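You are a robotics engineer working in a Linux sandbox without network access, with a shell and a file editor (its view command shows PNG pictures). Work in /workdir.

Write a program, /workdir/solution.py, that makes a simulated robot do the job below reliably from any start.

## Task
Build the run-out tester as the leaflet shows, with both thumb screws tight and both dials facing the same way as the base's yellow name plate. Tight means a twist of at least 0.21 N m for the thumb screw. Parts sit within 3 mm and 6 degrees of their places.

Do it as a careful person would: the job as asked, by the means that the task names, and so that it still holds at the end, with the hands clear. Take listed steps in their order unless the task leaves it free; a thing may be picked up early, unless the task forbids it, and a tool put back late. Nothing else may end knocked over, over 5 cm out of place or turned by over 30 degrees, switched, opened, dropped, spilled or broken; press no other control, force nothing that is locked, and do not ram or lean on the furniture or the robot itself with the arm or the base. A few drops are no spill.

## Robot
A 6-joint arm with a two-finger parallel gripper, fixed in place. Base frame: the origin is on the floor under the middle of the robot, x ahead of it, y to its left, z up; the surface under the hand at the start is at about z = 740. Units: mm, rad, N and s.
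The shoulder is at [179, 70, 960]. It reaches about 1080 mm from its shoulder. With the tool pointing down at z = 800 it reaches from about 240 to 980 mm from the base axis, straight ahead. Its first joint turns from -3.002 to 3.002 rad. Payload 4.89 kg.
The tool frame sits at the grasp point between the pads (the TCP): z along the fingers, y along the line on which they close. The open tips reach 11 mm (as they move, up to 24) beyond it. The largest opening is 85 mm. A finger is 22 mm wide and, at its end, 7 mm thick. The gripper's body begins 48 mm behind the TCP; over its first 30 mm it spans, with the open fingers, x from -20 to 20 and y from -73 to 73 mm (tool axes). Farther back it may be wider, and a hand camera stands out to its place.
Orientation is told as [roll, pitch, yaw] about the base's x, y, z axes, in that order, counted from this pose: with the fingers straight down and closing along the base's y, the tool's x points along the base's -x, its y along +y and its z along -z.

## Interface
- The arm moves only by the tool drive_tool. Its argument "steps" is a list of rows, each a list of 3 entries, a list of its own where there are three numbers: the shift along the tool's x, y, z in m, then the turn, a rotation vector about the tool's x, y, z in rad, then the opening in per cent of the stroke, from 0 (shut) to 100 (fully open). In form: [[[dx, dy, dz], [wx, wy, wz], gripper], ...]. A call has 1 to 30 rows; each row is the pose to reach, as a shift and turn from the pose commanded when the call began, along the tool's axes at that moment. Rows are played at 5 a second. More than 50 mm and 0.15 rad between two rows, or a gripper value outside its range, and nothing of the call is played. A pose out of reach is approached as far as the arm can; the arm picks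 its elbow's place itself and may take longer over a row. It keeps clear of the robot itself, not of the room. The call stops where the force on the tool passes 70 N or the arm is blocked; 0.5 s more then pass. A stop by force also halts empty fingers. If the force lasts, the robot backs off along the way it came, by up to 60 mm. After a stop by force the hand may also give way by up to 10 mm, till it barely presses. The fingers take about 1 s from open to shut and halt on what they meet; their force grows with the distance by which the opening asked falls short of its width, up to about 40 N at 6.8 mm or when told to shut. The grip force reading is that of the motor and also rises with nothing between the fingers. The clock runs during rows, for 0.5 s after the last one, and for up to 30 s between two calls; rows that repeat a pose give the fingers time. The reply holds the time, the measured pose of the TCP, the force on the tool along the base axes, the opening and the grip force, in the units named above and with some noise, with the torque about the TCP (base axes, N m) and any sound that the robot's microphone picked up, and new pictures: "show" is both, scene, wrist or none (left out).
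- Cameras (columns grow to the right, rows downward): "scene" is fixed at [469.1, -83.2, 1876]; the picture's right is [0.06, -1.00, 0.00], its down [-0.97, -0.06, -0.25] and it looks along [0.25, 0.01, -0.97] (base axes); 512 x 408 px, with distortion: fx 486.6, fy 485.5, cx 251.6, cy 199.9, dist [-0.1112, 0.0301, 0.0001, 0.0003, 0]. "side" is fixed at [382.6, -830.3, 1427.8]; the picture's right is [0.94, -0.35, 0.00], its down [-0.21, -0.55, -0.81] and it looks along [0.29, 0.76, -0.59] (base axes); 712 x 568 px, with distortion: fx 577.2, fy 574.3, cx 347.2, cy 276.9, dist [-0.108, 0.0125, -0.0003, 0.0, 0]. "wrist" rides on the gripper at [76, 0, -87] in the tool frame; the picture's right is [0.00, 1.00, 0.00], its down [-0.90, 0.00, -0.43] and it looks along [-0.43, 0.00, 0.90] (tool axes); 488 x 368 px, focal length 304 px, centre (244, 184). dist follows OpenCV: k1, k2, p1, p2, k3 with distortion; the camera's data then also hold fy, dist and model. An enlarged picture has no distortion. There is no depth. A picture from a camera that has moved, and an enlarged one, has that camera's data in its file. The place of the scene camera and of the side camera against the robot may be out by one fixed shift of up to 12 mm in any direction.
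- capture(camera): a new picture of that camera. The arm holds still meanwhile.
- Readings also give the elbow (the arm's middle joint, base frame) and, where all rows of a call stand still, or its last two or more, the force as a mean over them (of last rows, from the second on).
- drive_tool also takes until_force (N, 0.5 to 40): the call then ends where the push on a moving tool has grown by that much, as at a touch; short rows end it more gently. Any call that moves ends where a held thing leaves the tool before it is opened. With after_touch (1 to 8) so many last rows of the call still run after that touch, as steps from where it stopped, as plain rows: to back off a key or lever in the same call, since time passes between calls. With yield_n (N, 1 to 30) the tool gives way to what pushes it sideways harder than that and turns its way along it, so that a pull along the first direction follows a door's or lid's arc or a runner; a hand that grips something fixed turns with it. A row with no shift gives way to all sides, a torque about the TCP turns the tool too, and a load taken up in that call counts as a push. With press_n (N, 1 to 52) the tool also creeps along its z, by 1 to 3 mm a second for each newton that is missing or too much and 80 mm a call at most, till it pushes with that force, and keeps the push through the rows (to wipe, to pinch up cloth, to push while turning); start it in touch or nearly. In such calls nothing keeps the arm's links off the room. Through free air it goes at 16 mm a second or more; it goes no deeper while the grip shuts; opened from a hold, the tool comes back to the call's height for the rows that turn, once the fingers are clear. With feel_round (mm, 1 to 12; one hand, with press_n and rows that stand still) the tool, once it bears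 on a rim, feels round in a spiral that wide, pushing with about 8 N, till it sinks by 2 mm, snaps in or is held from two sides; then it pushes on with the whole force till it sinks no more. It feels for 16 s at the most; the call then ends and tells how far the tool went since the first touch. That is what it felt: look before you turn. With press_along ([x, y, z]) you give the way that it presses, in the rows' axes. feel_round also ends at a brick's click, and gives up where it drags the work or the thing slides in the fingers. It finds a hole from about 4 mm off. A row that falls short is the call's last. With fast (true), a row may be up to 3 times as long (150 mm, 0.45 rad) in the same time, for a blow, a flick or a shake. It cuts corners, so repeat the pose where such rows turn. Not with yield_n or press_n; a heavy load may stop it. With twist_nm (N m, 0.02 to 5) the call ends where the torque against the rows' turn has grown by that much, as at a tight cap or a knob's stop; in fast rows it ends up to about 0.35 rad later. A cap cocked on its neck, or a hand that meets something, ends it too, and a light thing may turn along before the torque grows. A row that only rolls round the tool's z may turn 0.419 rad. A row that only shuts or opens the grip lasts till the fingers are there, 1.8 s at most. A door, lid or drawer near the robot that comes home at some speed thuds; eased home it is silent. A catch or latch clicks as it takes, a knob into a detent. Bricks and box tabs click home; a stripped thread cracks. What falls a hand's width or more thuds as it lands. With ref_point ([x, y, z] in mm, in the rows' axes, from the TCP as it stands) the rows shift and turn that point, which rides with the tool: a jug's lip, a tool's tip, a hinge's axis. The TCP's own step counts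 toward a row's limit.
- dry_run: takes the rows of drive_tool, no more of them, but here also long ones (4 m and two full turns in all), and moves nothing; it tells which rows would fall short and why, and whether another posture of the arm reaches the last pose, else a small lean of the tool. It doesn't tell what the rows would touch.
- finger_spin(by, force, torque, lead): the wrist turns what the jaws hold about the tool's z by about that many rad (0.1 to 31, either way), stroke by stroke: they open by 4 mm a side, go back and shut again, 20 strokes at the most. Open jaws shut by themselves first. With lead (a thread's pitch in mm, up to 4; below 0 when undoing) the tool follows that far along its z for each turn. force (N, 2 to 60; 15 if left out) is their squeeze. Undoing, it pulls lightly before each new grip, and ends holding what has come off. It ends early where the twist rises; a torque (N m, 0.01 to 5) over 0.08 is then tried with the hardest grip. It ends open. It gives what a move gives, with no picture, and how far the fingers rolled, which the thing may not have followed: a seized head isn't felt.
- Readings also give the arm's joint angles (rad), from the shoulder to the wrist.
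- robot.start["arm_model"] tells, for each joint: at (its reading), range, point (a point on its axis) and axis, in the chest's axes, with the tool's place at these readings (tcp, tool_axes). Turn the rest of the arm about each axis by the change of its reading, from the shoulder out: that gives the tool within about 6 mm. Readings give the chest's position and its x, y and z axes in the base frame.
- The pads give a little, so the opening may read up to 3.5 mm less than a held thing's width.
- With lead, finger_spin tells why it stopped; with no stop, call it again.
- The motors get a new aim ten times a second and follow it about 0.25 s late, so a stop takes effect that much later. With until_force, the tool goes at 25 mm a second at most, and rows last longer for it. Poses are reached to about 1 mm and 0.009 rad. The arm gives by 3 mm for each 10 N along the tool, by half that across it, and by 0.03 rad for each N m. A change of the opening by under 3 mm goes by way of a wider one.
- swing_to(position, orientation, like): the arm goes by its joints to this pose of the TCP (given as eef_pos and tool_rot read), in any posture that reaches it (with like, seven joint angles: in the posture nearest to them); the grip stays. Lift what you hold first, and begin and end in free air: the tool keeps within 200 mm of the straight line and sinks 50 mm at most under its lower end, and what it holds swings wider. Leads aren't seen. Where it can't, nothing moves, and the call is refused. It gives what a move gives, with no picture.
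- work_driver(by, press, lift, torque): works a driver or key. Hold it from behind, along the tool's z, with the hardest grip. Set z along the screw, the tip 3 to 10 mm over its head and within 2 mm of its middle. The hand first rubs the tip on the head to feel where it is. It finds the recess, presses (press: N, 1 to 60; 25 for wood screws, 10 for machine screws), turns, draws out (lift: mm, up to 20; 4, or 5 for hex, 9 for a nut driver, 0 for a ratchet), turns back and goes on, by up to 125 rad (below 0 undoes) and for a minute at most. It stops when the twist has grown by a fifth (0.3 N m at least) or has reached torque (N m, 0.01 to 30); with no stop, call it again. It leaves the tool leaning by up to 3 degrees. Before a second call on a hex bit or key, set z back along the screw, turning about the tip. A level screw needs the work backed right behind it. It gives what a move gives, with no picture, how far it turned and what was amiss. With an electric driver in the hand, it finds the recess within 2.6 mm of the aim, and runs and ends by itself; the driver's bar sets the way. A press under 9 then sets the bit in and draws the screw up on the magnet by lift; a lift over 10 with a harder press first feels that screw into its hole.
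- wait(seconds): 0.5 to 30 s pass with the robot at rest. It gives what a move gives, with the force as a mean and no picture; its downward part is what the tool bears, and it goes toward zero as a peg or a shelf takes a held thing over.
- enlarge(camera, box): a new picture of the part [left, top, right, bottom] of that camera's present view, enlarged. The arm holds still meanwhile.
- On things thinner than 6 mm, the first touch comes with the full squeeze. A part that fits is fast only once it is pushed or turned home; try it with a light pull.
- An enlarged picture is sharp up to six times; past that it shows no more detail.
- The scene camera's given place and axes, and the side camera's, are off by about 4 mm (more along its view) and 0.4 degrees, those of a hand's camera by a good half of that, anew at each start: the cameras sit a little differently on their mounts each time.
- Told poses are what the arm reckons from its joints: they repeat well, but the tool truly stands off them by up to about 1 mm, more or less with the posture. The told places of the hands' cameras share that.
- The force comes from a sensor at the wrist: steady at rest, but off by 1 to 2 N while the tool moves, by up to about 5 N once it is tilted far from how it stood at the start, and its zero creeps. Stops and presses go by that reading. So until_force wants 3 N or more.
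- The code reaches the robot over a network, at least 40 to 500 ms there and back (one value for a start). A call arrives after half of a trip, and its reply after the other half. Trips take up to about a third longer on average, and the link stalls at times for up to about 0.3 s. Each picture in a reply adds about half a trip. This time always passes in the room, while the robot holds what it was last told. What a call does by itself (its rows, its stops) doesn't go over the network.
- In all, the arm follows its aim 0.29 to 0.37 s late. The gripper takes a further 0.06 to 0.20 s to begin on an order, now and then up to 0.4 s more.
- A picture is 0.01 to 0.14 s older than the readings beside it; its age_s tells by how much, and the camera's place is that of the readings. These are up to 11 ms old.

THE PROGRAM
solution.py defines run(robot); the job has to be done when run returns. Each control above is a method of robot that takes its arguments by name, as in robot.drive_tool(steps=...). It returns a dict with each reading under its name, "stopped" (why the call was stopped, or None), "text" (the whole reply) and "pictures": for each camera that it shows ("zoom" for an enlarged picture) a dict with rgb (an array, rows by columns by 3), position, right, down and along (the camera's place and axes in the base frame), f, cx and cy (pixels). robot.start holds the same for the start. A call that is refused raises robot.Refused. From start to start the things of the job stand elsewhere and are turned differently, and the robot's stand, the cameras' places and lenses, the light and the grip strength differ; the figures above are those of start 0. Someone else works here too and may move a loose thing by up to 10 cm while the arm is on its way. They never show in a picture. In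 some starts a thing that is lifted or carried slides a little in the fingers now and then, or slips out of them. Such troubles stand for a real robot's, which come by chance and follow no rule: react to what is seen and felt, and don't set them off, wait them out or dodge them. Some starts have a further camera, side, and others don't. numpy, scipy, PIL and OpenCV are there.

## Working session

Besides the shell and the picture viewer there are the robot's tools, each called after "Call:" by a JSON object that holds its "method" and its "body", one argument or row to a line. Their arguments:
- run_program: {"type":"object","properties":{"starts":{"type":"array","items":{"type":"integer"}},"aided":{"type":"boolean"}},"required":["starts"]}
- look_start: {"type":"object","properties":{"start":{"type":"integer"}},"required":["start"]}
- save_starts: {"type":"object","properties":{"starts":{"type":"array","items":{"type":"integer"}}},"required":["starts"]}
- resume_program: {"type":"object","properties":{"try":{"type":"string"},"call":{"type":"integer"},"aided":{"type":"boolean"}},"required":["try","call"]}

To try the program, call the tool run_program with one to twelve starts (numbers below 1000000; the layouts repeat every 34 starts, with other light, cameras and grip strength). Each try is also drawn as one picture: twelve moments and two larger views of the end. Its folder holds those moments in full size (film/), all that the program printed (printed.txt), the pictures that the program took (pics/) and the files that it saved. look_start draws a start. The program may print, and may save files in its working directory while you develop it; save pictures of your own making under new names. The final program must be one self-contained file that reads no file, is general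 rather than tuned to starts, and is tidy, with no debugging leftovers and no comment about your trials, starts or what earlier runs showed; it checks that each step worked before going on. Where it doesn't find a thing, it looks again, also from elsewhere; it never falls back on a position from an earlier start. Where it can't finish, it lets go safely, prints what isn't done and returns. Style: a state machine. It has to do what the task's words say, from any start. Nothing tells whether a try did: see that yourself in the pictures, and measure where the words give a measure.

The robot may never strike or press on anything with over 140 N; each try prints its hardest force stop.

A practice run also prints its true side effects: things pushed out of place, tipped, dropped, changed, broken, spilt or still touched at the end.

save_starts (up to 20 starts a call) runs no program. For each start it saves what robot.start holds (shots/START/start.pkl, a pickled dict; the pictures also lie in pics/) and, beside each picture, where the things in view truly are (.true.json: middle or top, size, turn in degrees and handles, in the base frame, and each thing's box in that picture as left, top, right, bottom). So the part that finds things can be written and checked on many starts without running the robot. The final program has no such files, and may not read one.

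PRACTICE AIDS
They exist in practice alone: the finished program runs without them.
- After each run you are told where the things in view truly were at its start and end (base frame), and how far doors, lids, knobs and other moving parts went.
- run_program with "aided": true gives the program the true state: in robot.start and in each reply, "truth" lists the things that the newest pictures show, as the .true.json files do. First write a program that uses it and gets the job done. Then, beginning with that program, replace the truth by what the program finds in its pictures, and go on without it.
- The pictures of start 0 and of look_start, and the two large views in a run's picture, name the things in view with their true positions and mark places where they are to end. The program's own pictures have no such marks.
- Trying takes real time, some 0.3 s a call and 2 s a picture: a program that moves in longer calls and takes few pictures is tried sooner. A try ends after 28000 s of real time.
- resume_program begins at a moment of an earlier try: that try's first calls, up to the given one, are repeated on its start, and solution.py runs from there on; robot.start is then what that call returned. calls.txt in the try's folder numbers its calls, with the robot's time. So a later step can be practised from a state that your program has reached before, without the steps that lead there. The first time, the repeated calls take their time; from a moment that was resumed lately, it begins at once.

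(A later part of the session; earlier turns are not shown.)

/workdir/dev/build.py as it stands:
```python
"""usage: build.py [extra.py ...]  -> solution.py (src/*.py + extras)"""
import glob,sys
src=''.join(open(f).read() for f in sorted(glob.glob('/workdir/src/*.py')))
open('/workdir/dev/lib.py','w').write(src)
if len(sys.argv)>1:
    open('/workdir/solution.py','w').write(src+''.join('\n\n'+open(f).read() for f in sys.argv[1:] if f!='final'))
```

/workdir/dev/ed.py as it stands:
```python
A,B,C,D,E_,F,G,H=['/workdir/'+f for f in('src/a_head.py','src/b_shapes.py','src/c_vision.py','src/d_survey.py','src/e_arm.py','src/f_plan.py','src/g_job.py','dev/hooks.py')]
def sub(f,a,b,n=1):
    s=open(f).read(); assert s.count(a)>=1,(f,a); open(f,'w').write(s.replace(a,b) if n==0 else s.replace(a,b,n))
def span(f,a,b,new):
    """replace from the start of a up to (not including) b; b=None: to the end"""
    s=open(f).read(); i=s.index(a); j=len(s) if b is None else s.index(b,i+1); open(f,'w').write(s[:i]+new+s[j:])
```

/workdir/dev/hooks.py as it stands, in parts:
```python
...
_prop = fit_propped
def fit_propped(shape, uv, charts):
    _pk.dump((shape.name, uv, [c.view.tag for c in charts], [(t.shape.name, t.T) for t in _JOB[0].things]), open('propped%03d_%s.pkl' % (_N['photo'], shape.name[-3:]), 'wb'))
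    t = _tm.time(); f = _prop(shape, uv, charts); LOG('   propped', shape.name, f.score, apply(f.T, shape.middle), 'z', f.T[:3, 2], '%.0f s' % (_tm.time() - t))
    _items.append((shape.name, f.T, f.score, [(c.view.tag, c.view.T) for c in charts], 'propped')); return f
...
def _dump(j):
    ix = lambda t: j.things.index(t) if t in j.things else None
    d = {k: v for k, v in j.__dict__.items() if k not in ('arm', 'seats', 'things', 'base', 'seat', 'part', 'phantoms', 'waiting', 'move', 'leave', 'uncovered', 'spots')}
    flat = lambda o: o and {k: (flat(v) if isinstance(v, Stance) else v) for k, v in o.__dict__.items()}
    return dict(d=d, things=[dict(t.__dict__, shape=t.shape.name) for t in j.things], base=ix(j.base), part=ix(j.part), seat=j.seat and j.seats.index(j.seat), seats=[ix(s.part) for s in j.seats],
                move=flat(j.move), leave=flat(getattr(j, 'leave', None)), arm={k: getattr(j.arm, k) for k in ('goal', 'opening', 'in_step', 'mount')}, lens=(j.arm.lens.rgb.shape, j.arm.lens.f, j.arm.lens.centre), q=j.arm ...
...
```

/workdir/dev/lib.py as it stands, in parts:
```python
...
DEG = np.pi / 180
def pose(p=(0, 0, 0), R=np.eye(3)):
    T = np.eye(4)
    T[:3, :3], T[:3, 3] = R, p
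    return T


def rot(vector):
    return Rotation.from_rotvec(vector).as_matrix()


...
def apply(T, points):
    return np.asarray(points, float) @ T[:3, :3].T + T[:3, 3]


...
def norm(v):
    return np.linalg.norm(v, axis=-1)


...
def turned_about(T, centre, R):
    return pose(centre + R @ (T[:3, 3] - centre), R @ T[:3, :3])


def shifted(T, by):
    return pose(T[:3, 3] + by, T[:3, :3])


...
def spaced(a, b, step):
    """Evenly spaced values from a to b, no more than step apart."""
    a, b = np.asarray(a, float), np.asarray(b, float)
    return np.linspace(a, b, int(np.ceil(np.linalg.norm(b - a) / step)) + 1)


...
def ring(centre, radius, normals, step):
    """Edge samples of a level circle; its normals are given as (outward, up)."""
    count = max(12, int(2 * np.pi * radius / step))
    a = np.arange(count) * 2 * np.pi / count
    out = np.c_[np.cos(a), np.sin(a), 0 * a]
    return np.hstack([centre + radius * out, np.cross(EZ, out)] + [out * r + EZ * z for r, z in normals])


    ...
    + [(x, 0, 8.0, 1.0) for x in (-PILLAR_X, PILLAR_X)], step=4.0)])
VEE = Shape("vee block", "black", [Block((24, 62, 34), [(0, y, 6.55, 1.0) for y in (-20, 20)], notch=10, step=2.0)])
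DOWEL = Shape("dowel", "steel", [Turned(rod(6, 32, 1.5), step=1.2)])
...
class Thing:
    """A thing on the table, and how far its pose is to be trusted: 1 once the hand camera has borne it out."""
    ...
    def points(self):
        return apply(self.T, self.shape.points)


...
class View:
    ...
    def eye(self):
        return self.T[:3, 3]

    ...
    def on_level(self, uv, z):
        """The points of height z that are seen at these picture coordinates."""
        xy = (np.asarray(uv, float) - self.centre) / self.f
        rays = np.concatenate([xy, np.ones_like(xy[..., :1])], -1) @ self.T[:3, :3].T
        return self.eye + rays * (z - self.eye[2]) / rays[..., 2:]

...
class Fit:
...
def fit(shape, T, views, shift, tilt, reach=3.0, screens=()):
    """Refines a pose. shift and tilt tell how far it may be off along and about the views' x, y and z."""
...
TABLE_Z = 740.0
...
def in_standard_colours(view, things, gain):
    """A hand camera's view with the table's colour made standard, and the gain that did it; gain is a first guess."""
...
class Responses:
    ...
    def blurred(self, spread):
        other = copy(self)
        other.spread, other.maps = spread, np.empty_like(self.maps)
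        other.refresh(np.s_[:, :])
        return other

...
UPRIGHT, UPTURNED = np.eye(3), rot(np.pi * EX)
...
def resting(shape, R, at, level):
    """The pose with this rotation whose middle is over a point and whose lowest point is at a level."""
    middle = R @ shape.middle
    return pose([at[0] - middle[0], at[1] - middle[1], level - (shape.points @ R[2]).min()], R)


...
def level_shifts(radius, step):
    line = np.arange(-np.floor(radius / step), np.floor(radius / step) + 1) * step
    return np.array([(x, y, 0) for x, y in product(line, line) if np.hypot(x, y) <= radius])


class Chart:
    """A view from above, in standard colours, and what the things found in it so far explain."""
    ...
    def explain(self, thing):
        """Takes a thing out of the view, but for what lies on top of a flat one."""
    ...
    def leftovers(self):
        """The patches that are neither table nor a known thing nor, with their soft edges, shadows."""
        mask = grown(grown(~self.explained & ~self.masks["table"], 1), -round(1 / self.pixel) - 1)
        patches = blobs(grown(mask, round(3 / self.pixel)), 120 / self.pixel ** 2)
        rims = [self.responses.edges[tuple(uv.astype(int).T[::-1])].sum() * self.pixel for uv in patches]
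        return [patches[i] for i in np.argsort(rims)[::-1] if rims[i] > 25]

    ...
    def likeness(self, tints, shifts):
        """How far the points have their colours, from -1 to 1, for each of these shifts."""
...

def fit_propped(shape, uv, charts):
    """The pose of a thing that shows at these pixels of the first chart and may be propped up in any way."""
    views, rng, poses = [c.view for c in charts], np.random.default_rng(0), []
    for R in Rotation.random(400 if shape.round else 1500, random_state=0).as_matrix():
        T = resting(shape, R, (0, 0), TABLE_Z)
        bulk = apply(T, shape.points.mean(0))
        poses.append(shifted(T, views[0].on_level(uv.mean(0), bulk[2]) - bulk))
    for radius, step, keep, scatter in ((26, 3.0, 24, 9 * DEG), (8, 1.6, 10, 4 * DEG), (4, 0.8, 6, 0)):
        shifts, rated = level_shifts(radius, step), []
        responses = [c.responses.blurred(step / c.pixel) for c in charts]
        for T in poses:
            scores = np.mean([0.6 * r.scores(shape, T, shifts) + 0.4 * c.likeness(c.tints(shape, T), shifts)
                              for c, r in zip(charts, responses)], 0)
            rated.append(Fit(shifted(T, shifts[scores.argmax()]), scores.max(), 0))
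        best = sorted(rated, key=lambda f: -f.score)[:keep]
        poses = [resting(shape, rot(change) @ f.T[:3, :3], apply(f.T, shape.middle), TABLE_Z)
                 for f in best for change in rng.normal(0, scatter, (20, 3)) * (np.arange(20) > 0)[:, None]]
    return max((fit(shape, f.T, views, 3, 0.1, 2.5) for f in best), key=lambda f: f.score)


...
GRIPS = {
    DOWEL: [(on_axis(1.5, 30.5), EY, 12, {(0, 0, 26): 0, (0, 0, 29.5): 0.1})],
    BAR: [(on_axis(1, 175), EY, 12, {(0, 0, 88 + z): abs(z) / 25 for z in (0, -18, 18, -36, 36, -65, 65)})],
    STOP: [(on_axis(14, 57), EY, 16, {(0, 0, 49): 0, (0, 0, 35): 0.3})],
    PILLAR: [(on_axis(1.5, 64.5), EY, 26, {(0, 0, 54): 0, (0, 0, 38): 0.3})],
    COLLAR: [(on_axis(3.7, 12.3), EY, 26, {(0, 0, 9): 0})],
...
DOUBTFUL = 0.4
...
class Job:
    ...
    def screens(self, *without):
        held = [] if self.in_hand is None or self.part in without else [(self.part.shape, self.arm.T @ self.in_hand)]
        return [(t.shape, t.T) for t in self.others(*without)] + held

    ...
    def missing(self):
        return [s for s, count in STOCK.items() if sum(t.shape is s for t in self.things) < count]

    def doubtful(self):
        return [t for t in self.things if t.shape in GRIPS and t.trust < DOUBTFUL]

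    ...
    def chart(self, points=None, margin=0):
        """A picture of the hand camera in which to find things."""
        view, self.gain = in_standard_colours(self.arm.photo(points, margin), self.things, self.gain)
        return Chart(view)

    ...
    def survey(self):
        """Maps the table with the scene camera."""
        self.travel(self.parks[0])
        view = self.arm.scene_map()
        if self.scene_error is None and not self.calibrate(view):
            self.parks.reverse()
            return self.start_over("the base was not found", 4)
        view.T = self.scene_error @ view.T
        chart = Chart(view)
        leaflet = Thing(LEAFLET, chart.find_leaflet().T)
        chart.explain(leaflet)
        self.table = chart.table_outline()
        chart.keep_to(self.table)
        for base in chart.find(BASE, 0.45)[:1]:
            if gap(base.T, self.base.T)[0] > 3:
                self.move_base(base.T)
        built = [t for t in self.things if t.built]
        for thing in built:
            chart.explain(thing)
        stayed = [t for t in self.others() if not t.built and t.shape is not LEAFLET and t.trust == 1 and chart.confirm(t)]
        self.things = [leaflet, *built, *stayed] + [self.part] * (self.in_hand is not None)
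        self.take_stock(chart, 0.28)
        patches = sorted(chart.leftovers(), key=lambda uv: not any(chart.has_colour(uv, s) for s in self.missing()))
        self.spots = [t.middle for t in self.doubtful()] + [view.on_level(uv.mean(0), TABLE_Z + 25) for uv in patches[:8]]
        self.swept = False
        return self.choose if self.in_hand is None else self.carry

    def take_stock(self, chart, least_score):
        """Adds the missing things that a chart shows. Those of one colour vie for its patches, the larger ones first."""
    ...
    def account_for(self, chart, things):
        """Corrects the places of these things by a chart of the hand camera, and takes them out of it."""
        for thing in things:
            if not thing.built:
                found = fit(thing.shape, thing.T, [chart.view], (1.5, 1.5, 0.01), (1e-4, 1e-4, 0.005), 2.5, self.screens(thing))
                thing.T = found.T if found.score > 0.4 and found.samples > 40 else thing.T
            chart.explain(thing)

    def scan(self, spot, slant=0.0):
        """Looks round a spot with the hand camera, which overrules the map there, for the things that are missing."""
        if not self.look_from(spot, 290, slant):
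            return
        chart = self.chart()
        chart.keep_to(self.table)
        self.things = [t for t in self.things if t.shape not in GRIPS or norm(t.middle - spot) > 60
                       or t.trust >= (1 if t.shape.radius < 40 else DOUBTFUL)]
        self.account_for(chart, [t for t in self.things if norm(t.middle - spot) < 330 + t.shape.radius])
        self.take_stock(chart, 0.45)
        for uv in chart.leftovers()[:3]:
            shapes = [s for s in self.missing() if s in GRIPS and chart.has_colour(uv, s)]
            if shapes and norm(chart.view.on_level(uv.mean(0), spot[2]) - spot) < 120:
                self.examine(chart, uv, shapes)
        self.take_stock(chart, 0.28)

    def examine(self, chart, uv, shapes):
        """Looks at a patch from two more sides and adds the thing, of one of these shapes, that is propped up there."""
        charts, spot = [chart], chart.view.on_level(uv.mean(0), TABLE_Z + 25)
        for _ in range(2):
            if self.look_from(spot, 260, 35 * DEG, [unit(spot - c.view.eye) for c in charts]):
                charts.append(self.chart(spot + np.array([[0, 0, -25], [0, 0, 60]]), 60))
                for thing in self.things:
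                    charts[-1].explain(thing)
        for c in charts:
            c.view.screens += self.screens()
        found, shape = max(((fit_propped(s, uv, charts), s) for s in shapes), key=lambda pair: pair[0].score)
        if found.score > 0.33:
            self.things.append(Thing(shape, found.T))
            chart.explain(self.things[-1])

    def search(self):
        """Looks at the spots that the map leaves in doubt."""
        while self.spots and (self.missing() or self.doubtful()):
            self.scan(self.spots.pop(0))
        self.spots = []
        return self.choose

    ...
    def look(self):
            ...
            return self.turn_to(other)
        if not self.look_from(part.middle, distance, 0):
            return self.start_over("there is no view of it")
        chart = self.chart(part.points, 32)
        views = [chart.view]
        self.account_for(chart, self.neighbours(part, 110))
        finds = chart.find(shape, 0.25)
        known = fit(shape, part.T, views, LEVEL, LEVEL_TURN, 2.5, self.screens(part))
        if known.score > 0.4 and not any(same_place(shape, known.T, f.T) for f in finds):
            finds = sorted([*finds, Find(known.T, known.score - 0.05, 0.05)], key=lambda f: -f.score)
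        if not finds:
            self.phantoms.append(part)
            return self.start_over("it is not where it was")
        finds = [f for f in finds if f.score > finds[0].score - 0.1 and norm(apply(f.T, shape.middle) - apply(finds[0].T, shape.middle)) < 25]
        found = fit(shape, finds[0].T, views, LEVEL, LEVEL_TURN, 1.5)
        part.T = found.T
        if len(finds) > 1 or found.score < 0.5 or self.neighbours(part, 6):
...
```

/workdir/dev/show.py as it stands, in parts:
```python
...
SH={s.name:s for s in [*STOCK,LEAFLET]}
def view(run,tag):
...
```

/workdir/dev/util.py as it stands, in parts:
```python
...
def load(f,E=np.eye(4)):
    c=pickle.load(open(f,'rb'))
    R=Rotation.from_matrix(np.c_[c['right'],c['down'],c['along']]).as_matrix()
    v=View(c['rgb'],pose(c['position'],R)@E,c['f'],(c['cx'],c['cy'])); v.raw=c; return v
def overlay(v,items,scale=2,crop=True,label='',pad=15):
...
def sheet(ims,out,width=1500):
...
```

Call:
{"method": "run_program", "body": {
  "starts": [18,10,2,9],
  "aided": true
}}

```text
start 18: the program ran to its end; ended at 167 s after 53 calls; force stops 0; side effects: none; picture: runs/013_start18/film.png
truly, at the start (base frame, mm): tester base middle [597.0, 6.0, 753.0], turned 146.0 degrees; steel dowel middle [750.0, 346.0, 756.0], turned 129.0 degrees; steel dowel middle [658.0, 241.0, 756.0], turned 178.0 degrees; steel dowel middle [784.0, 296.0, 756.0], turned -131.0 degrees; steel dowel middle [851.0, 72.0, 756.0], turned 128.0 degrees; brass end stop middle [937.0, 37.0, 748.0], turned 10.0 degrees; vee block middle [978.0, 349.0, 757.0], turned 22.0 degrees; vee block middle [565.0, 183.0, 757.0], turned 64.0 degrees; test bar middle [792.0, -26.0, 746.0], turned 97.0 degrees; bridge pillar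 middle [745.0, -206.0, 776.0], turned 63.0 degrees; bridge pillar middle [979.0, -335.0, 776.0], turned -32.0 degrees; tester bridge middle [911.0, -80.0, 746.0], turned -87.0 degrees; clamp collar middle [793.0, -446.0, 746.0], turned -17.0 degrees; clamp collar middle [719.0, -570.0, 746.0], turned 29.0 degrees; brass stem bush middle [611.0, -363.0, 750.0], turned 48.0 degrees; brass stem bush middle [513.0, -418.0, 750.0], turned -54.0 degrees
truly, at the end (base frame, mm): tester base middle [597.0, 6.0, 753.0], turned 146.0 degrees; steel dowel middle [750.0, 346.0, 756.0], turned 129.0 degrees; steel dowel middle [658.0, 241.0, 756.0], turned 178.0 degrees; steel dowel middle [784.0, 296.0, 756.0], turned -131.0 degrees; steel dowel middle [851.0, 72.0, 756.0], turned 128.0 degrees; brass end stop middle [937.0, 37.0, 748.0], turned 10.0 degrees; vee block middle [978.0, 349.0, 757.0], turned 22.0 degrees; vee block middle [565.0, 183.0, 757.0], turned 64.0 degrees; test bar middle [792.0, -26.0, 746.0], turned 97.0 degrees; bridge pillar middle [745.0, -206.0, 776.0], turned 63.0 degrees; bridge pillar middle [979.0, -335.0, 776.0], turned -32.0 degrees; tester bridge middle [911.0, -80.0, 746.0], turned -87.0 degrees; clamp collar middle [793.0, -446.0, 746.0], turned -17.0 degrees; clamp collar middle [719.0, -570.0, 746.0], turned 29.0 degrees; brass stem bush middle [611.0, -363.0, 750.0], turned 48.0 degrees; brass stem bush middle [513.0, -418.0, 750.0], turned -54.0 degrees
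Traceback (most recent call last):
  File "solution.py", line 2226, in run
    nxt = job.look(); job.obstacles = ob
  File "solution.py", line 2174, in g
    if name in ('choose', 'insert', 'tighten', 'look'): _pk.dump(_dump(self), open('states/%04d_%s.pkl' % (_N['calls'], name), 'wb'))
                                                        ~~~~~~~~^^^^^^^^^^^^^^^^^^^^^^^^^^^^^^^^^^^^^^^^^^^^^^^^^^^^^^^^^^^^^^^^^^^^^
AttributeError: Can't get local object 'run.<locals>.<lambda>'

start 10: the program ran to its end; ended at 93 s after 36 calls; force stops 0; side effects: none; picture: runs/013_start10/film.png
truly, at the start (base frame, mm): tester base middle [760.0, 18.0, 753.0], turned -88.0 degrees; steel dowel middle [717.0, 426.0, 756.0], turned 29.0 degrees; steel dowel middle [912.0, 423.0, 756.0], turned 28.0 degrees; steel dowel middle [906.0, 316.0, 756.0], turned 21.0 degrees; steel dowel middle [755.0, 367.0, 756.0], turned 177.0 degrees; brass end stop middle [926.0, 73.0, 781.0], turned 69.0 degrees; vee block middle [655.0, 364.0, 757.0], turned -80.0 degrees; vee block middle [748.0, 311.0, 757.0], turned -23.0 degrees; test bar middle [570.0, 124.0, 746.0], turned 111.0 degrees; bridge pillar middle [717.0, -419.0, 776.0], turned -82.0 degrees; bridge pillar middle [597.0, -389.0, 776.0], turned -37.0 degrees; tester bridge middle [918.0, 10.0, 746.0], turned -86.0 degrees; clamp collar middle [1017.0, -311.0, 746.0], turned -9.0 degrees; clamp collar middle [497.0, -207.0, 746.0], turned -1.0 degrees; brass stem bush middle [602.0, 9.0, 750.0], turned -166.0 degrees; brass stem bush middle [625.0, -62.0, 750.0], turned 38.0 degrees
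truly, at the end (base frame, mm): tester base middle [760.0, 18.0, 753.0], turned -88.0 degrees; steel dowel middle [717.0, 426.0, 756.0], turned 29.0 degrees; steel dowel middle [912.0, 423.0, 756.0], turned 28.0 degrees; steel dowel middle [906.0, 316.0, 756.0], turned 21.0 degrees; steel dowel middle [755.0, 367.0, 756.0], turned 177.0 degrees; brass end stop middle [926.0, 73.0, 781.0], turned 69.0 degrees; vee block middle [655.0, 364.0, 757.0], turned -80.0 degrees; vee block middle [748.0, 311.0, 757.0], turned -23.0 degrees; test bar middle [570.0, 124.0, 746.0], turned 111.0 degrees; bridge pillar middle [717.0, -419.0, 776.0], turned -82.0 degrees; bridge pillar middle [597.0, -389.0, 776.0], turned -37.0 degrees; tester bridge middle [918.0, 10.0, 746.0], turned -86.0 degrees; clamp collar middle [1017.0, -311.0, 746.0], turned -9.0 degrees; clamp collar middle [497.0, -207.0, 746.0], turned -1.0 degrees; brass stem bush middle [602.0, 9.0, 750.0], turned -166.0 degrees; brass stem bush middle [625.0, -62.0, 750.0], turned 38.0 degrees
Traceback (most recent call last):
  File "solution.py", line 2226, in run
    nxt = job.look(); job.obstacles = ob
  File "solution.py", line 2174, in g
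    if name in ('choose', 'insert', 'tighten', 'look'): _pk.dump(_dump(self), open('states/%04d_%s.pkl' % (_N['calls'], name), 'wb'))
                                                        ~~~~~~~~^^^^^^^^^^^^^^^^^^^^^^^^^^^^^^^^^^^^^^^^^^^^^^^^^^^^^^^^^^^^^^^^^^^^^
AttributeError: Can't get local object 'run.<locals>.<lambda>'

start 2: the program ran to its end; ended at 51 s after 37 calls; force stops 0; side effects: none; picture: runs/013_start2/film.png
truly, at the start (base frame, mm): tester base middle [600.0, -55.0, 753.0], turned -142.0 degrees; steel dowel middle [736.0, 281.0, 756.0], turned 126.0 degrees; steel dowel middle [848.0, 133.0, 756.0], turned -105.0 degrees; steel dowel middle [733.0, 187.0, 756.0], turned -168.0 degrees; steel dowel middle [931.0, 253.0, 756.0], turned 112.0 degrees; brass end stop middle [841.0, 65.0, 755.0], turned 121.0 degrees; vee block middle [944.0, 297.0, 757.0], turned 87.0 degrees; vee block middle [702.0, 394.0, 757.0], turned 1.0 degrees; test bar middle [914.0, -87.0, 746.0], turned 86.0 degrees; bridge pillar middle [507.0, -240.0, 776.0], turned 147.0 degrees; bridge pillar middle [632.0, -397.0, 776.0], turned -103.0 degrees; tester bridge middle [868.0, -35.0, 746.0], turned -90.0 degrees; clamp collar middle [776.0, -539.0, 746.0], turned -77.0 degrees; clamp collar middle [741.0, -417.0, 746.0], turned -32.0 degrees; brass stem bush middle [757.0, -469.0, 750.0], turned 59.0 degrees; brass stem bush middle [746.0, -235.0, 750.0], turned -116.0 degrees
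truly, at the end (base frame, mm): tester base middle [600.0, -55.0, 753.0], turned -142.0 degrees; steel dowel middle [736.0, 281.0, 756.0], turned 126.0 degrees; steel dowel middle [848.0, 133.0, 756.0], turned -105.0 degrees; steel dowel middle [733.0, 187.0, 756.0], turned -168.0 degrees; steel dowel middle [931.0, 253.0, 756.0], turned 112.0 degrees; brass end stop middle [841.0, 65.0, 755.0], turned 121.0 degrees; vee block middle [944.0, 297.0, 757.0], turned 87.0 degrees; vee block middle [702.0, 394.0, 757.0], turned 1.0 degrees; test bar middle [914.0, -87.0, 746.0], turned 86.0 degrees; bridge pillar middle [507.0, -240.0, 776.0], turned 147.0 degrees; bridge pillar middle [632.0, -397.0, 776.0], turned -103.0 degrees; tester bridge middle [868.0, -35.0, 746.0], turned -90.0 degrees; clamp collar middle [776.0, -539.0, 746.0], turned -77.0 degrees; clamp collar middle [741.0, -417.0, 746.0], turned -32.0 degrees; brass stem bush middle [757.0, -469.0, 750.0], turned 59.0 degrees; brass stem bush middle [746.0, -235.0, 750.0], turned -116.0 degrees
Traceback (most recent call last):
  File "solution.py", line 2226, in run
    nxt = job.look(); job.obstacles = ob
  File "solution.py", line 2174, in g
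    if name in ('choose', 'insert', 'tighten', 'look'): _pk.dump(_dump(self), open('states/%04d_%s.pkl' % (_N['calls'], name), 'wb'))
                                                        ~~~~~~~~^^^^^^^^^^^^^^^^^^^^^^^^^^^^^^^^^^^^^^^^^^^^^^^^^^^^^^^^^^^^^^^^^^^^^
AttributeError: Can't get local object 'run.<locals>.<lambda>'

start 9: the program ran to its end; ended at 233 s after 62 calls; force stops 0; side effects: none; picture: runs/013_start9/film.png
truly, at the start (base frame, mm): tester base middle [463.0, -21.0, 753.0], turned -157.0 degrees; steel dowel middle [797.0, 289.0, 756.0], turned 39.0 degrees; steel dowel middle [756.0, 363.0, 756.0], turned -169.0 degrees; steel dowel middle [574.0, 371.0, 756.0], turned -168.0 degrees; steel dowel middle [756.0, -29.0, 768.0], turned -50.0 degrees; brass end stop middle [741.0, 19.0, 769.0], turned -61.0 degrees; vee block middle [489.0, 269.0, 757.0], turned 122.0 degrees; vee block middle [829.0, 229.0, 757.0], turned 134.0 degrees; test bar middle [699.0, -35.0, 760.0], turned -90.0 degrees; bridge pillar middle [589.0, -357.0, 776.0], turned -138.0 degrees; bridge pillar middle [484.0, -454.0, 776.0], turned 86.0 degrees; tester bridge middle [767.0, -23.0, 746.0], turned -91.0 degrees; clamp collar middle [826.0, -339.0, 746.0], turned -33.0 degrees; clamp collar middle [527.0, -268.0, 746.0], turned 126.0 degrees; brass stem bush middle [804.0, -281.0, 750.0], turned 29.0 degrees; brass stem bush middle [920.0, -293.0, 750.0], turned 58.0 degrees
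truly, at the end (base frame, mm): tester base middle [463.0, -21.0, 753.0], turned -157.0 degrees; steel dowel middle [797.0, 289.0, 756.0], turned 39.0 degrees; steel dowel middle [756.0, 363.0, 756.0], turned -169.0 degrees; steel dowel middle [574.0, 371.0, 756.0], turned -168.0 degrees; steel dowel middle [756.0, -29.0, 768.0], turned -50.0 degrees; brass end stop middle [741.0, 19.0, 769.0], turned -61.0 degrees; vee block middle [489.0, 269.0, 757.0], turned 122.0 degrees; vee block middle [829.0, 229.0, 757.0], turned 134.0 degrees; test bar middle [699.0, -35.0, 760.0], turned -90.0 degrees; bridge pillar middle [589.0, -357.0, 776.0], turned -138.0 degrees; bridge pillar middle [484.0, -454.0, 776.0], turned 86.0 degrees; tester bridge middle [767.0, -23.0, 746.0], turned -91.0 degrees; clamp collar middle [826.0, -339.0, 746.0], turned -33.0 degrees; clamp collar middle [527.0, -268.0, 746.0], turned 126.0 degrees; brass stem bush middle [804.0, -281.0, 750.0], turned 29.0 degrees; brass stem bush middle [920.0, -293.0, 750.0], turned 58.0 degrees
Traceback (most recent call last):
  File "solution.py", line 2226, in run
    nxt = job.look(); job.obstacles = ob
  File "solution.py", line 2174, in g
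    if name in ('choose', 'insert', 'tighten', 'look'): _pk.dump(_dump(self), open('states/%04d_%s.pkl' % (_N['calls'], name), 'wb'))
                                                        ~~~~~~~~^^^^^^^^^^^^^^^^^^^^^^^^^^^^^^^^^^^^^^^^^^^^^^^^^^^^^^^^^^^^^^^^^^^^^
AttributeError: Can't get local object 'run.<locals>.<lambda>'
```

```bash
cd /workdir; for n in 18 10 2 9; do echo "--- $n"; grep -v '^   #\|photo\|fit nb' runs/013_start$n/log.txt | cut -c1-330 | head -24; done; cat dev/show.py
```

```text
--- 18
== survey 0:dowel None  call 0 real 0
   map p001
   fit calibrate tester base score 0.58 n 824 moved [  1.22   3.66 -11.2 ] rot [ 0.   -0.   -0.05] at [599.01  10.79 742.3 ]
   stock bridge 0.77 [911 -82 746]; rack 0.65 [848 208 754]; rack 0.57 [ 898 -447  766]; dial 0.66 [ 713 -479  749]; cradle 0.71 [848 -86 749]; block 0.74 [979 348 757]; block 0.71 [566 182 757]; screw 0.56 [ 850 -208  750]; screw 0.46 [ 616 -188  750]; collar 0.71 [ 718 -571  746]; collar 0.69 [ 792 -447  747]; pin 0.68 [993 21
== search 0:dowel None  call 37 real 144
   stock  MISSING dial dowel
   propped dowel 0.50 [851.35  71.94 755.88] z [-0. -0.  1.] 12 s
   stock  MISSING dial
   stock  MISSING dial
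   propped dial 0.25 [ 871.27 -408.83  791.65] z [-0.26  0.11  0.96] 80 s
   propped dial 0.34 [ 864.11 -410.45  795.77] z [-0.12 -0.04  0.99] 99 s
== look 0:dowel dowel  call 53 real 404
Traceback (most recent call last):
  File "solution.py", line 2226, in run
    nxt = job.look(); job.obstacles = ob
  File "solution.py", line 2174, in g
    if name in ('choose', 'insert', 'tighten', 'look'): _pk.dump(_dump(self), open('states/%04d_%s.pkl' % (_N['calls'], name), 'wb'))
                                                        ~~~~~~~~^^^^^^^^^^^^^^^^^^^^^^^^^^^^^^^^^^^^^^^^^^^^^^^^^^^^^^^^^^^^^^^^^^^^^
AttributeError: Can't get local object 'run.<locals>.<lambda>'

--- 10
== survey 0:dowel None  call 0 real 0
   map p001
   fit calibrate tester base score 0.57 n 855 moved [-2.24 -0.96  6.88] rot [-0.    0.    0.03] at [761.38  21.12 760.38]
   stock bridge 0.77 [919  10 746]; rack 0.58 [ 889 -301  766]; rack 0.56 [856 300 754]; dial 0.66 [ 738 -504  749]; dial 0.62 [ 731 -372  749]; cradle 0.68 [849  15 749]; block 0.77 [654 364 757]; block 0.69 [747 311 757]; screw 0.59 [1025 -237  750]; screw 0.57 [ 770 -232  750]; collar 0.73 [1020 -311  747]; collar 0.73 [ 497 
== search 0:dowel None  call 32 real 144
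   stock dowel 0.54 [907 316 756] MISSING end stop
   stock  MISSING end stop
   stock stop 0.50 [926  73 781] 
== look 0:dowel dowel  call 36 real 166
Traceback (most recent call last):
  File "solution.py", line 2226, in run
    nxt = job.look(); job.obstacles = ob
  File "solution.py", line 2174, in g
    if name in ('choose', 'insert', 'tighten', 'look'): _pk.dump(_dump(self), open('states/%04d_%s.pkl' % (_N['calls'], name), 'wb'))
                                                        ~~~~~~~~^^^^^^^^^^^^^^^^^^^^^^^^^^^^^^^^^^^^^^^^^^^^^^^^^^^^^^^^^^^^^^^^^^^^^
AttributeError: Can't get local object 'run.<locals>.<lambda>'

--- 2
== survey 0:dowel None  call 0 real 0
   map p001
   fit calibrate tester base score 0.66 n 824 moved [ 0.48  0.5  -1.99] rot [ 0. -0.  0.] at [603.15 -62.19 751.51]
   stock bridge 0.77 [869 -36 746]; rack 0.62 [ 837 -352  766]; rack 0.62 [798 259 754]; dial 0.66 [ 669 -538  749]; dial 0.65 [ 737 -602  749]; cradle 0.70 [801  38 749]; block 0.76 [704 395 757]; block 0.74 [945 296 757]; screw 0.60 [ 701 -272  750]; screw 0.59 [1030 -366  750]; collar 0.73 [ 775 -540  747]; collar 0.70 [ 741 
== search 0:dowel None  call 37 real 145
== look 0:dowel dowel  call 37 real 145
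Traceback (most recent call last):
  File "solution.py", line 2226, in run
    nxt = job.look(); job.obstacles = ob
  File "solution.py", line 2174, in g
    if name in ('choose', 'insert', 'tighten', 'look'): _pk.dump(_dump(self), open('states/%04d_%s.pkl' % (_N['calls'], name), 'wb'))
                                                        ~~~~~~~~^^^^^^^^^^^^^^^^^^^^^^^^^^^^^^^^^^^^^^^^^^^^^^^^^^^^^^^^^^^^^^^^^^^^^
AttributeError: Can't get local object 'run.<locals>.<lambda>'

--- 9
== survey 0:dowel None  call 0 real 0
   map p001
   fit calibrate tester base score 0.62 n 807 moved [-1.08 -0.22 -5.23] rot [-0.    0.    0.03] at [463.46 -25.52 748.27]
   stock bridge 0.79 [767 -23 746]; rack 0.75 [ 732 -340  766]; rack 0.79 [698 260 754]; dial 0.62 [ 370 -224  749]; dial 0.55 [ 735 -187  749]; cradle 0.52 [698 -36 749]; block 0.69 [829 230 757]; block 0.67 [489 270 757]; screw 0.61 [ 634 -218  750]; screw 0.56 [ 374 -327  750]; collar 0.72 [ 527 -269  746]; collar 0.71 [ 826 
== search 0:dowel None  call 32 real 148
   stock stop 0.65 [741  18 769] MISSING dowel
   propped dowel 0.27 [760.4  -33.62 757.15] z [-0.15  0.1  -0.98] 17 s
   stock dowel 0.29 [756 -30 756] 
   stock dowel 0.46 [797 288 756] 
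   stock  MISSING vee block
   propped vee block 0.17 [870.97 139.15 775.82] z [-0.68  0.24 -0.7 ] 46 s
   propped vee block 0.61 [828.41 228.33 756.87] z [ 0.   -0.01 -1.  ] 41 s
== look 0:dowel dowel  call 62 real 372
Traceback (most recent call last):
  File "solution.py", line 2226, in run
    nxt = job.look(); job.obstacles = ob
  File "solution.py", line 2174, in g
    if name in ('choose', 'insert', 'tighten', 'look'): _pk.dump(_dump(self), open('states/%04d_%s.pkl' % (_N['calls'], name), 'wb'))
                                                        ~~~~~~~~^^^^^^^^^^^^^^^^^^^^^^^^^^^^^^^^^^^^^^^^^^^^^^^^^^^^^^^^^^^^^^^^^^^^^
AttributeError: Can't get local object 'run.<locals>.<lambda>'

"""show.py run tag... : saved views with the last fit drawn on them"""
from util import *
SH={s.name:s for s in [*STOCK,LEAFLET]}
def view(run,tag):
    d=pickle.load(open(f'/workdir/runs/{run}/views/{tag}.pkl','rb')); rgb=cv2.imread(f'/workdir/runs/{run}/views/{tag}.png')[...,::-1].copy()
    v=View(rgb,d['T'],d['f'],d['centre'])
    if d.get('scene'):
        v.rgb=rgb.astype(np.float32)
        if d['error'] is not None: v.T=d['error']@v.T
    else: v.screens=[(hand_shape(round(d['width']+1.5*(d['opening']<d['width']-3))),d['tool'])]
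    v.d=d; v.things=[Thing(SH[n],T,b) for n,T,b,_ in d.get('things',[])]; v.part=next((t for t,x in zip(v.things,d.get('things',[])) if x[3]),None)
    return v
def drawn(run,tag,plain=False):
    v=view(run,tag); im=np.clip(v.rgb,0,255).astype(np.uint8); best={}
    im=(255*(im/255.)**0.75).astype(np.uint8)
    for name,T,score,views,who in pickle.load(open(f'/workdir/runs/{run}/fits.pkl','rb')):
        for t,VT in views:
            if t==tag and (name not in best or score>best[name][0] or who not in('check','leaning')): best[name]=(score,T,VT)
    for name,(score,T,VT) in ({} if plain else best).items():
        w=View(v.rgb,VT,v.f,v.centre,[(s,inv(v.T@inv(VT))@P) for s,P in v.screens] if gap(VT,v.T)[0]>50 else v.screens)
        p=Probe(w,SH[name],T,1)
        for (a,b),k in zip(p.uv,p.support(T)): cv2.circle(im,(int(a*8-4),int(b*8-4)),8,(0,255,0) if k>.4 else (255,0,255),-1,cv2.LINE_AA,3)
    cv2.putText(im,run[4:]+' '+tag+' '+' '.join('%.2f'%b[0] for b in best.values()),(3,14),0,.5,(255,255,0),1)
    return im
def world(run,tag,step=1):
    v=view(run,tag); im=(255*(np.clip(v.rgb,0,255)/255.)**0.7).astype(np.uint8)
    for t in v.things:
        T=v.d['tool']@v.d['in_hand'] if t is v.part and v.d['in_hand'] is not None else t.T
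        p,_=v.outline(t.shape,T)
        for a,b in v.project(p[::step])[0]: cv2.circle(im,(int(a*8-4),int(b*8-4)),6,(255,0,0) if t is v.part else (0,255,0),-1,cv2.LINE_AA,3)
    cv2.putText(im,run[4:]+' '+tag,(3,14),0,.5,(255,255,0),1)
    return im
if __name__=='__main__':
    ims=[]
    for a in sys.argv[1:]:
        if '_start' in a: run=a
        elif a.endswith('w'): ims.append(world(run,'p%03d'%int(a[:-1]),2))
        else: ims.append(drawn(run,'p%03d'%int(a.strip('p')),a.endswith('p')))
    sheet(ims,'/tmp/a.png',1480)
```

```bash
cd /workdir; grep -v '^   #' runs/013_start9/log.txt | cut -c1-200 | sed -n 10,60p | grep -v 'fit nb'; grep -v '^   #' runs/013_start18/log.txt | cut -c1-200 | sed -n 10,60p| grep -v 'fit nb'; grep 'stock b' runs/013_start9/log.txt runs/013_start18/log.txt| cut -c300-
```

```text
   stock bridge 0.79 [767 -23 746]; rack 0.75 [ 732 -340  766]; rack 0.79 [698 260 754]; dial 0.62 [ 370 -224  749]; dial 0.55 [ 735 -187  749]; cradle 0.52 [698 -36 749]; block 0.69 [829 230 757]; bl
== search 0:dowel None  call 32 real 148
   photo p008 #34 f 304
   stock stop 0.65 [741  18 769] MISSING dowel
   photo p009 #36 f 511
   photo p010 #38 f 530
   propped dowel 0.27 [760.4  -33.62 757.15] z [-0.15  0.1  -0.98] 17 s
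   stock dowel 0.29 [756 -30 756] 
   photo p011 #40 f 304
   stock dowel 0.46 [797 288 756] 
   photo p012 #42 f 304
   stock bridge 0.77 [911 -82 746]; rack 0.65 [848 208 754]; rack 0.57 [ 898 -447  766]; dial 0.66 [ 713 -479  749]; cradle 0.71 [848 -86 749]; block 0.74 [979 348 757]; block 0.71 [566 182 757]; scre
== search 0:dowel None  call 37 real 144
   photo p008 #39 f 304
   stock  MISSING dial dowel
   photo p009 #41 f 533
   photo p010 #43 f 532
   propped dowel 0.50 [851.35  71.94 755.88] z [-0. -0.  1.] 12 s
   stock  MISSING dial
   photo p011 #45 f 304
   stock  MISSING dial
   photo p012 #47 f 602
   photo p013 #49 f 575
   propped dial 0.25 [ 871.27 -408.83  791.65] z [-0.26  0.11  0.96] 80 s
   photo p014 #51 f 509
   photo p015 #53 f 511
   propped dial 0.34 [ 864.11 -410.45  795.77] z [-0.12 -0.04  0.99] 99 s
== look 0:dowel dowel  call 53 real 404
Traceback (most recent call last):
  File "solution.py", line 2226, in run
    nxt = job.look(); job.obstacles = ob
  File "solution.py", line 2174, in g
    if name in ('choose', 'insert', 'tighten', 'look'): _pk.dump(_dump(self), open('states/%04d_%s.pkl' % (_N['calls'], name), 'wb'))
                                                        ~~~~~~~~^^^^^^^^^^^^^^^^^^^^^^^^^^^^^^^^^^^^^^^^^^^^^^^^^^^^^^^^^^^^^^^^^^^^^
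71  746]; collar 0.69 [ 792 -447  747]; pin 0.68 [993 217 769]; bush 0.78 [ 611 -363  750]; bush 0.70 [ 512 -418  750]; stop 0.63 [938  36 748]; bar 0.59 [790 -24 746]; pillar 0.66 [ 745 -206  776]; pillar 0.65 [ 979 -336  776]; dowel 0.45 [751 345 756]; dowel 0.44 [785 295 756]; dowel 0.42 [659 240 756]; dowel 0.35 [851  70 756] MISSING dial
```

```bash
cd /workdir/dev; python3 show.py 013_start9 8p 11p 12p 013_start18 8p 11 12 13 14 15
```

```text
(no output)
```

View /tmp/a.png

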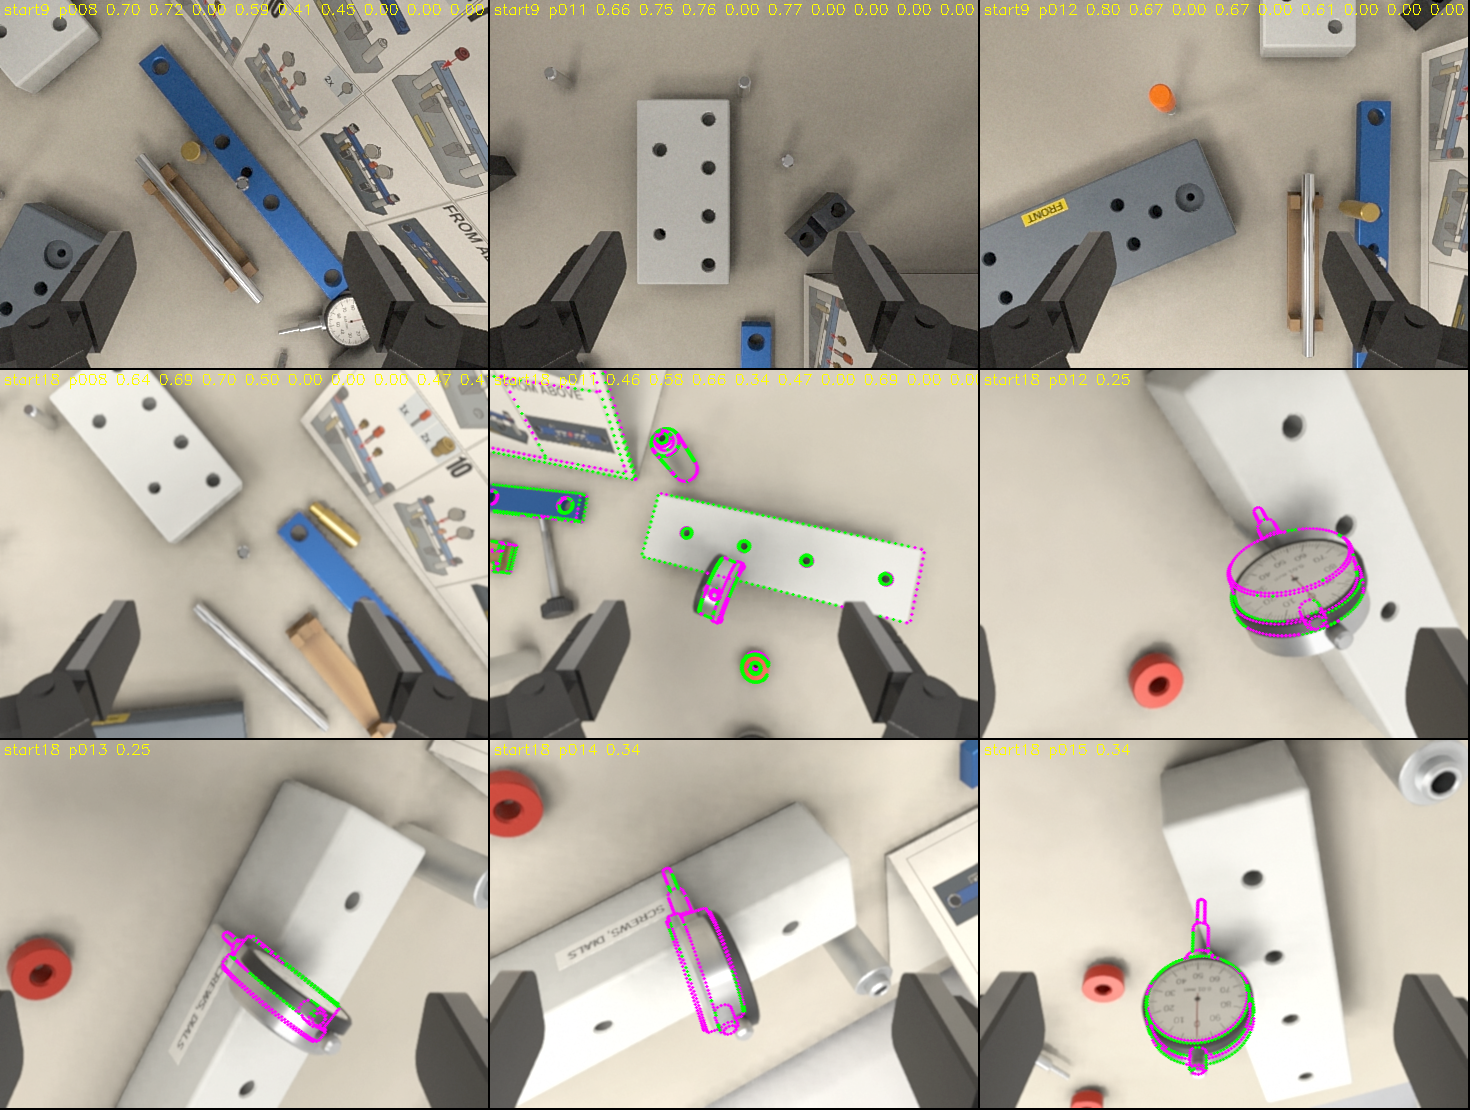

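```bash
cd /workdir/dev; python3 - <<'E'
from ed import *
span(D,'def fit_propped(',None,'''def fit_propped(shape, uv, charts, screens):
    """The pose of a thing that shows at these pixels of the first chart and may be propped up in any way."""
    first, rng, poses = charts[0].view, np.random.default_rng(0), []
    for R in Rotation.random(300 if shape.round else 1500, random_state=0).as_matrix():
        T = resting(shape, R, (0, 0), TABLE_Z)
        bulk = apply(T, shape.points.mean(0))
        poses.append(shifted(T, first.on_level(uv.mean(0), bulk[2]) - bulk))
    sight = first.eye - first.on_level(uv.mean(0), TABLE_Z)
    for radius, rises, step, keep, scatter in ((24, (0, 54), 3.0, 20, 9), (8, (-10, 10), 1.6, 10, 4), (4, (-5, 5), 0.8, 6, 0)):
        responses, rated = [c.responses.blurred(step / c.pixel) for c in charts], []
        for T in poses:
            tints = [c.tints(shape, T) for c in charts]
            for shifts, count in ((level_shifts(radius, step), 1), (np.outer(spaced(*rises, step), sight / sight[2]), len(charts))):
                scores = np.mean([0.6 * r.scores(shape, T, shifts) + 0.4 * c.likeness(t, shifts)
                                  for c, r, t in zip(charts[:count], responses, tints)], 0)
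                T = shifted(T, shifts[scores.argmax()])
                tints = [{colour: points + shifts[scores.argmax()] for colour, points in t.items()} for t in tints]
            rated.append(Fit(T, scores.max(), 0))
        best = sorted(rated, key=lambda f: -f.score)[:keep]
        poses = [turned_about(f.T, apply(f.T, shape.points.mean(0)), rot(change * DEG))
                 for f in best for change in rng.normal(0, scatter, (20, 3)) * (np.arange(20) > 0)[:, None]]
    return max((fit(shape, f.T, [c.view for c in charts], 3, 0.1, 2.5, screens) for f in best), key=lambda f: f.score)
''')
sub(G,'''        for c in charts:
            c.view.screens += self.screens()
        found, shape = max(((fit_propped(s, uv, charts), s)''','''        found, shape = max(((fit_propped(s, uv, charts, self.screens()), s)''')
span(G,'        self.things = [t for t in self.things if t.shape not in GRIPS or norm(t.middle - spot) > 60','        for uv in chart.leftovers()[:3]:','''        sought = {shape.colour for shape in self.missing()}
        unsure = [t for t in self.things if t.shape in GRIPS and norm(t.middle - spot) < 90
                  and t.trust < (1 if t.shape.colour in sought else DOUBTFUL)]
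        self.things = [t for t in self.things if t not in unsure]
        self.account_for(chart, [t for t in self.things if norm(t.middle - spot) < 330 + t.shape.radius])
        self.take_stock(chart, 0.45)
        for thing in unsure:
            if thing.trust >= DOUBTFUL and thing.shape in self.missing() and not any(
                    t.shape.colour == thing.shape.colour and norm(t.middle - thing.middle) < 15 for t in self.things):
                self.things.append(thing)
                chart.explain(thing)
''')
sub(G,'''        while self.spots and (self.missing() or self.doubtful()):
''','''        for thing in self.doubtful():
            if thing in self.things:
                self.scan(thing.middle)
        while self.spots and self.missing():
''')
sub(G,"self.spots = [t.middle for t in self.doubtful()] + [view.on_level","self.spots = [view.on_level")
sub(G,"return self.choose if self.in_hand is None else self.carry","return self.search if self.in_hand is None else self.carry")
sub(H,"def fit_propped(shape, uv, charts):","def fit_propped(shape, uv, charts, screens):")
sub(H,"f = _prop(shape, uv, charts)","f = _prop(shape, uv, charts, screens)")
sub(H,"if k not in ('arm',","if not callable(v) and k not in ('arm',")
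E
cd ..; python3 dev/build.py; cat > dev/t9.py <<'E'
"""fit_propped offline: t9.py file..."""
from show import *
import multiprocessing as mp
def one(f):
    run=f.split('/')[-2]; name,uv,tags,things=pickle.load(open(f,'rb')); things=[Thing(SH[n],T) for n,T in things]; charts=[]
    for t in tags:
        v=view(run,t); c=Chart(in_standard_colours(v,things,v.d['gain'])[0]); charts.append(c)
        for th in things: c.explain(th)
    t0=time.time(); r=fit_propped(SH[name],uv,charts,[(t.shape,t.T) for t in things])
    print(f[-30:],name,'%.2f'%r.score,apply(r.T,SH[name].middle),r.T[:3,2],'%.0fs'%(time.time()-t0))
    out=[]
    for c in charts:
        c.view.rgb=np.clip(c.view.rgb,0,255).astype(np.uint8); out.append(overlay(c.view,[(SH[name],r.T)],1.5,pad=25))
    return out
if __name__=='__main__': sheet(sum(mp.Pool(2).map(one,sys.argv[1:],1),[]),'/tmp/a.png')
E
cd dev; python3 t9.py /workdir/runs/013_*/propped*
```

```text
013_start18/propped010_wel.pkl dowel 0.50 [851.35  71.92 755.83] [ 0.   -0.01  1.  ] 13s
013_start18/propped015_ial.pkl dial 0.53 [ 864.57 -408.3   800.11] [-0.09  0.01  1.  ] 91s
/013_start9/propped016_ock.pkl vee block 0.17 [865.78 112.69 755.44] [-0.9  -0.43  0.01] 34s
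013_start18/propped013_ial.pkl dial 0.54 [ 864.99 -408.25  800.24] [-0.1   0.01  0.99] 92s
/013_start9/propped010_wel.pkl dowel 0.57 [755.91 -29.35 767.94] [-0.01  0.01 -1.  ] 14s
/013_start9/propped018_ock.pkl vee block 0.61 [828.42 228.33 756.83] [ 0.   -0.01 -1.  ] 37s
```

View /tmp/a.png

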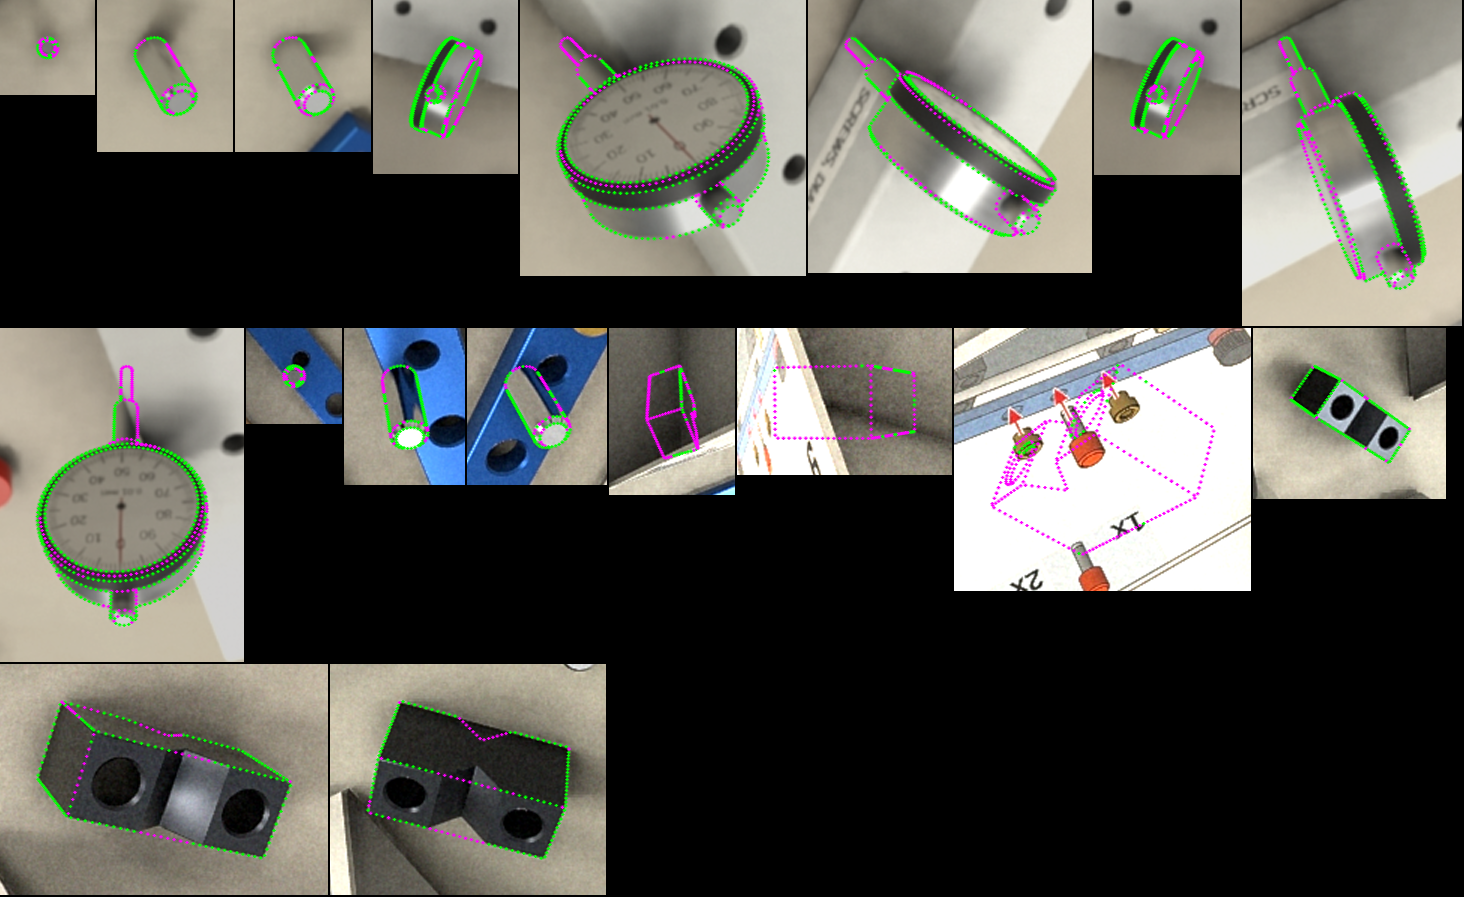

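```bash
cd /workdir/dev; python3 - <<'E'
from ed import *
sub(B,'''notch=10, step=2.0)])''','''notch=10, step=2.0)],
            np.vstack([ring([0, y, 0], 7.5, [(0, -1), (0, -1)], 1.5) for y in (-20, 20)]))''')
sub(D,'''    return max((fit(shape, f.T, [c.view for c in charts], 3, 0.1, 2.5, screens) for f in best), key=lambda f: f.score)''',
'''    poses = [f.T @ flip for f in best for flip in (np.eye(4), pose(2 * shape.middle, UPTURNED))]
    return max((fit(shape, T, [c.view for c in charts], 3, 0.1, 2.5, screens) for T in poses), key=lambda f: f.score)''')
sub(G,"if known.score > 0.4 and not any(","if known.score > (0.4 if part.trust < 1 else 0.28) and not any(")
E
cd ..; python3 dev/build.py dev/hooks.py /tmp/look.py; cd dev;  python3 t9.py /workdir/runs/013_start9/propped018*
```

```text
/013_start9/propped018_ock.pkl vee block 0.67 [828.42 228.31 756.95] [-0.  0.  1.] 34s
```

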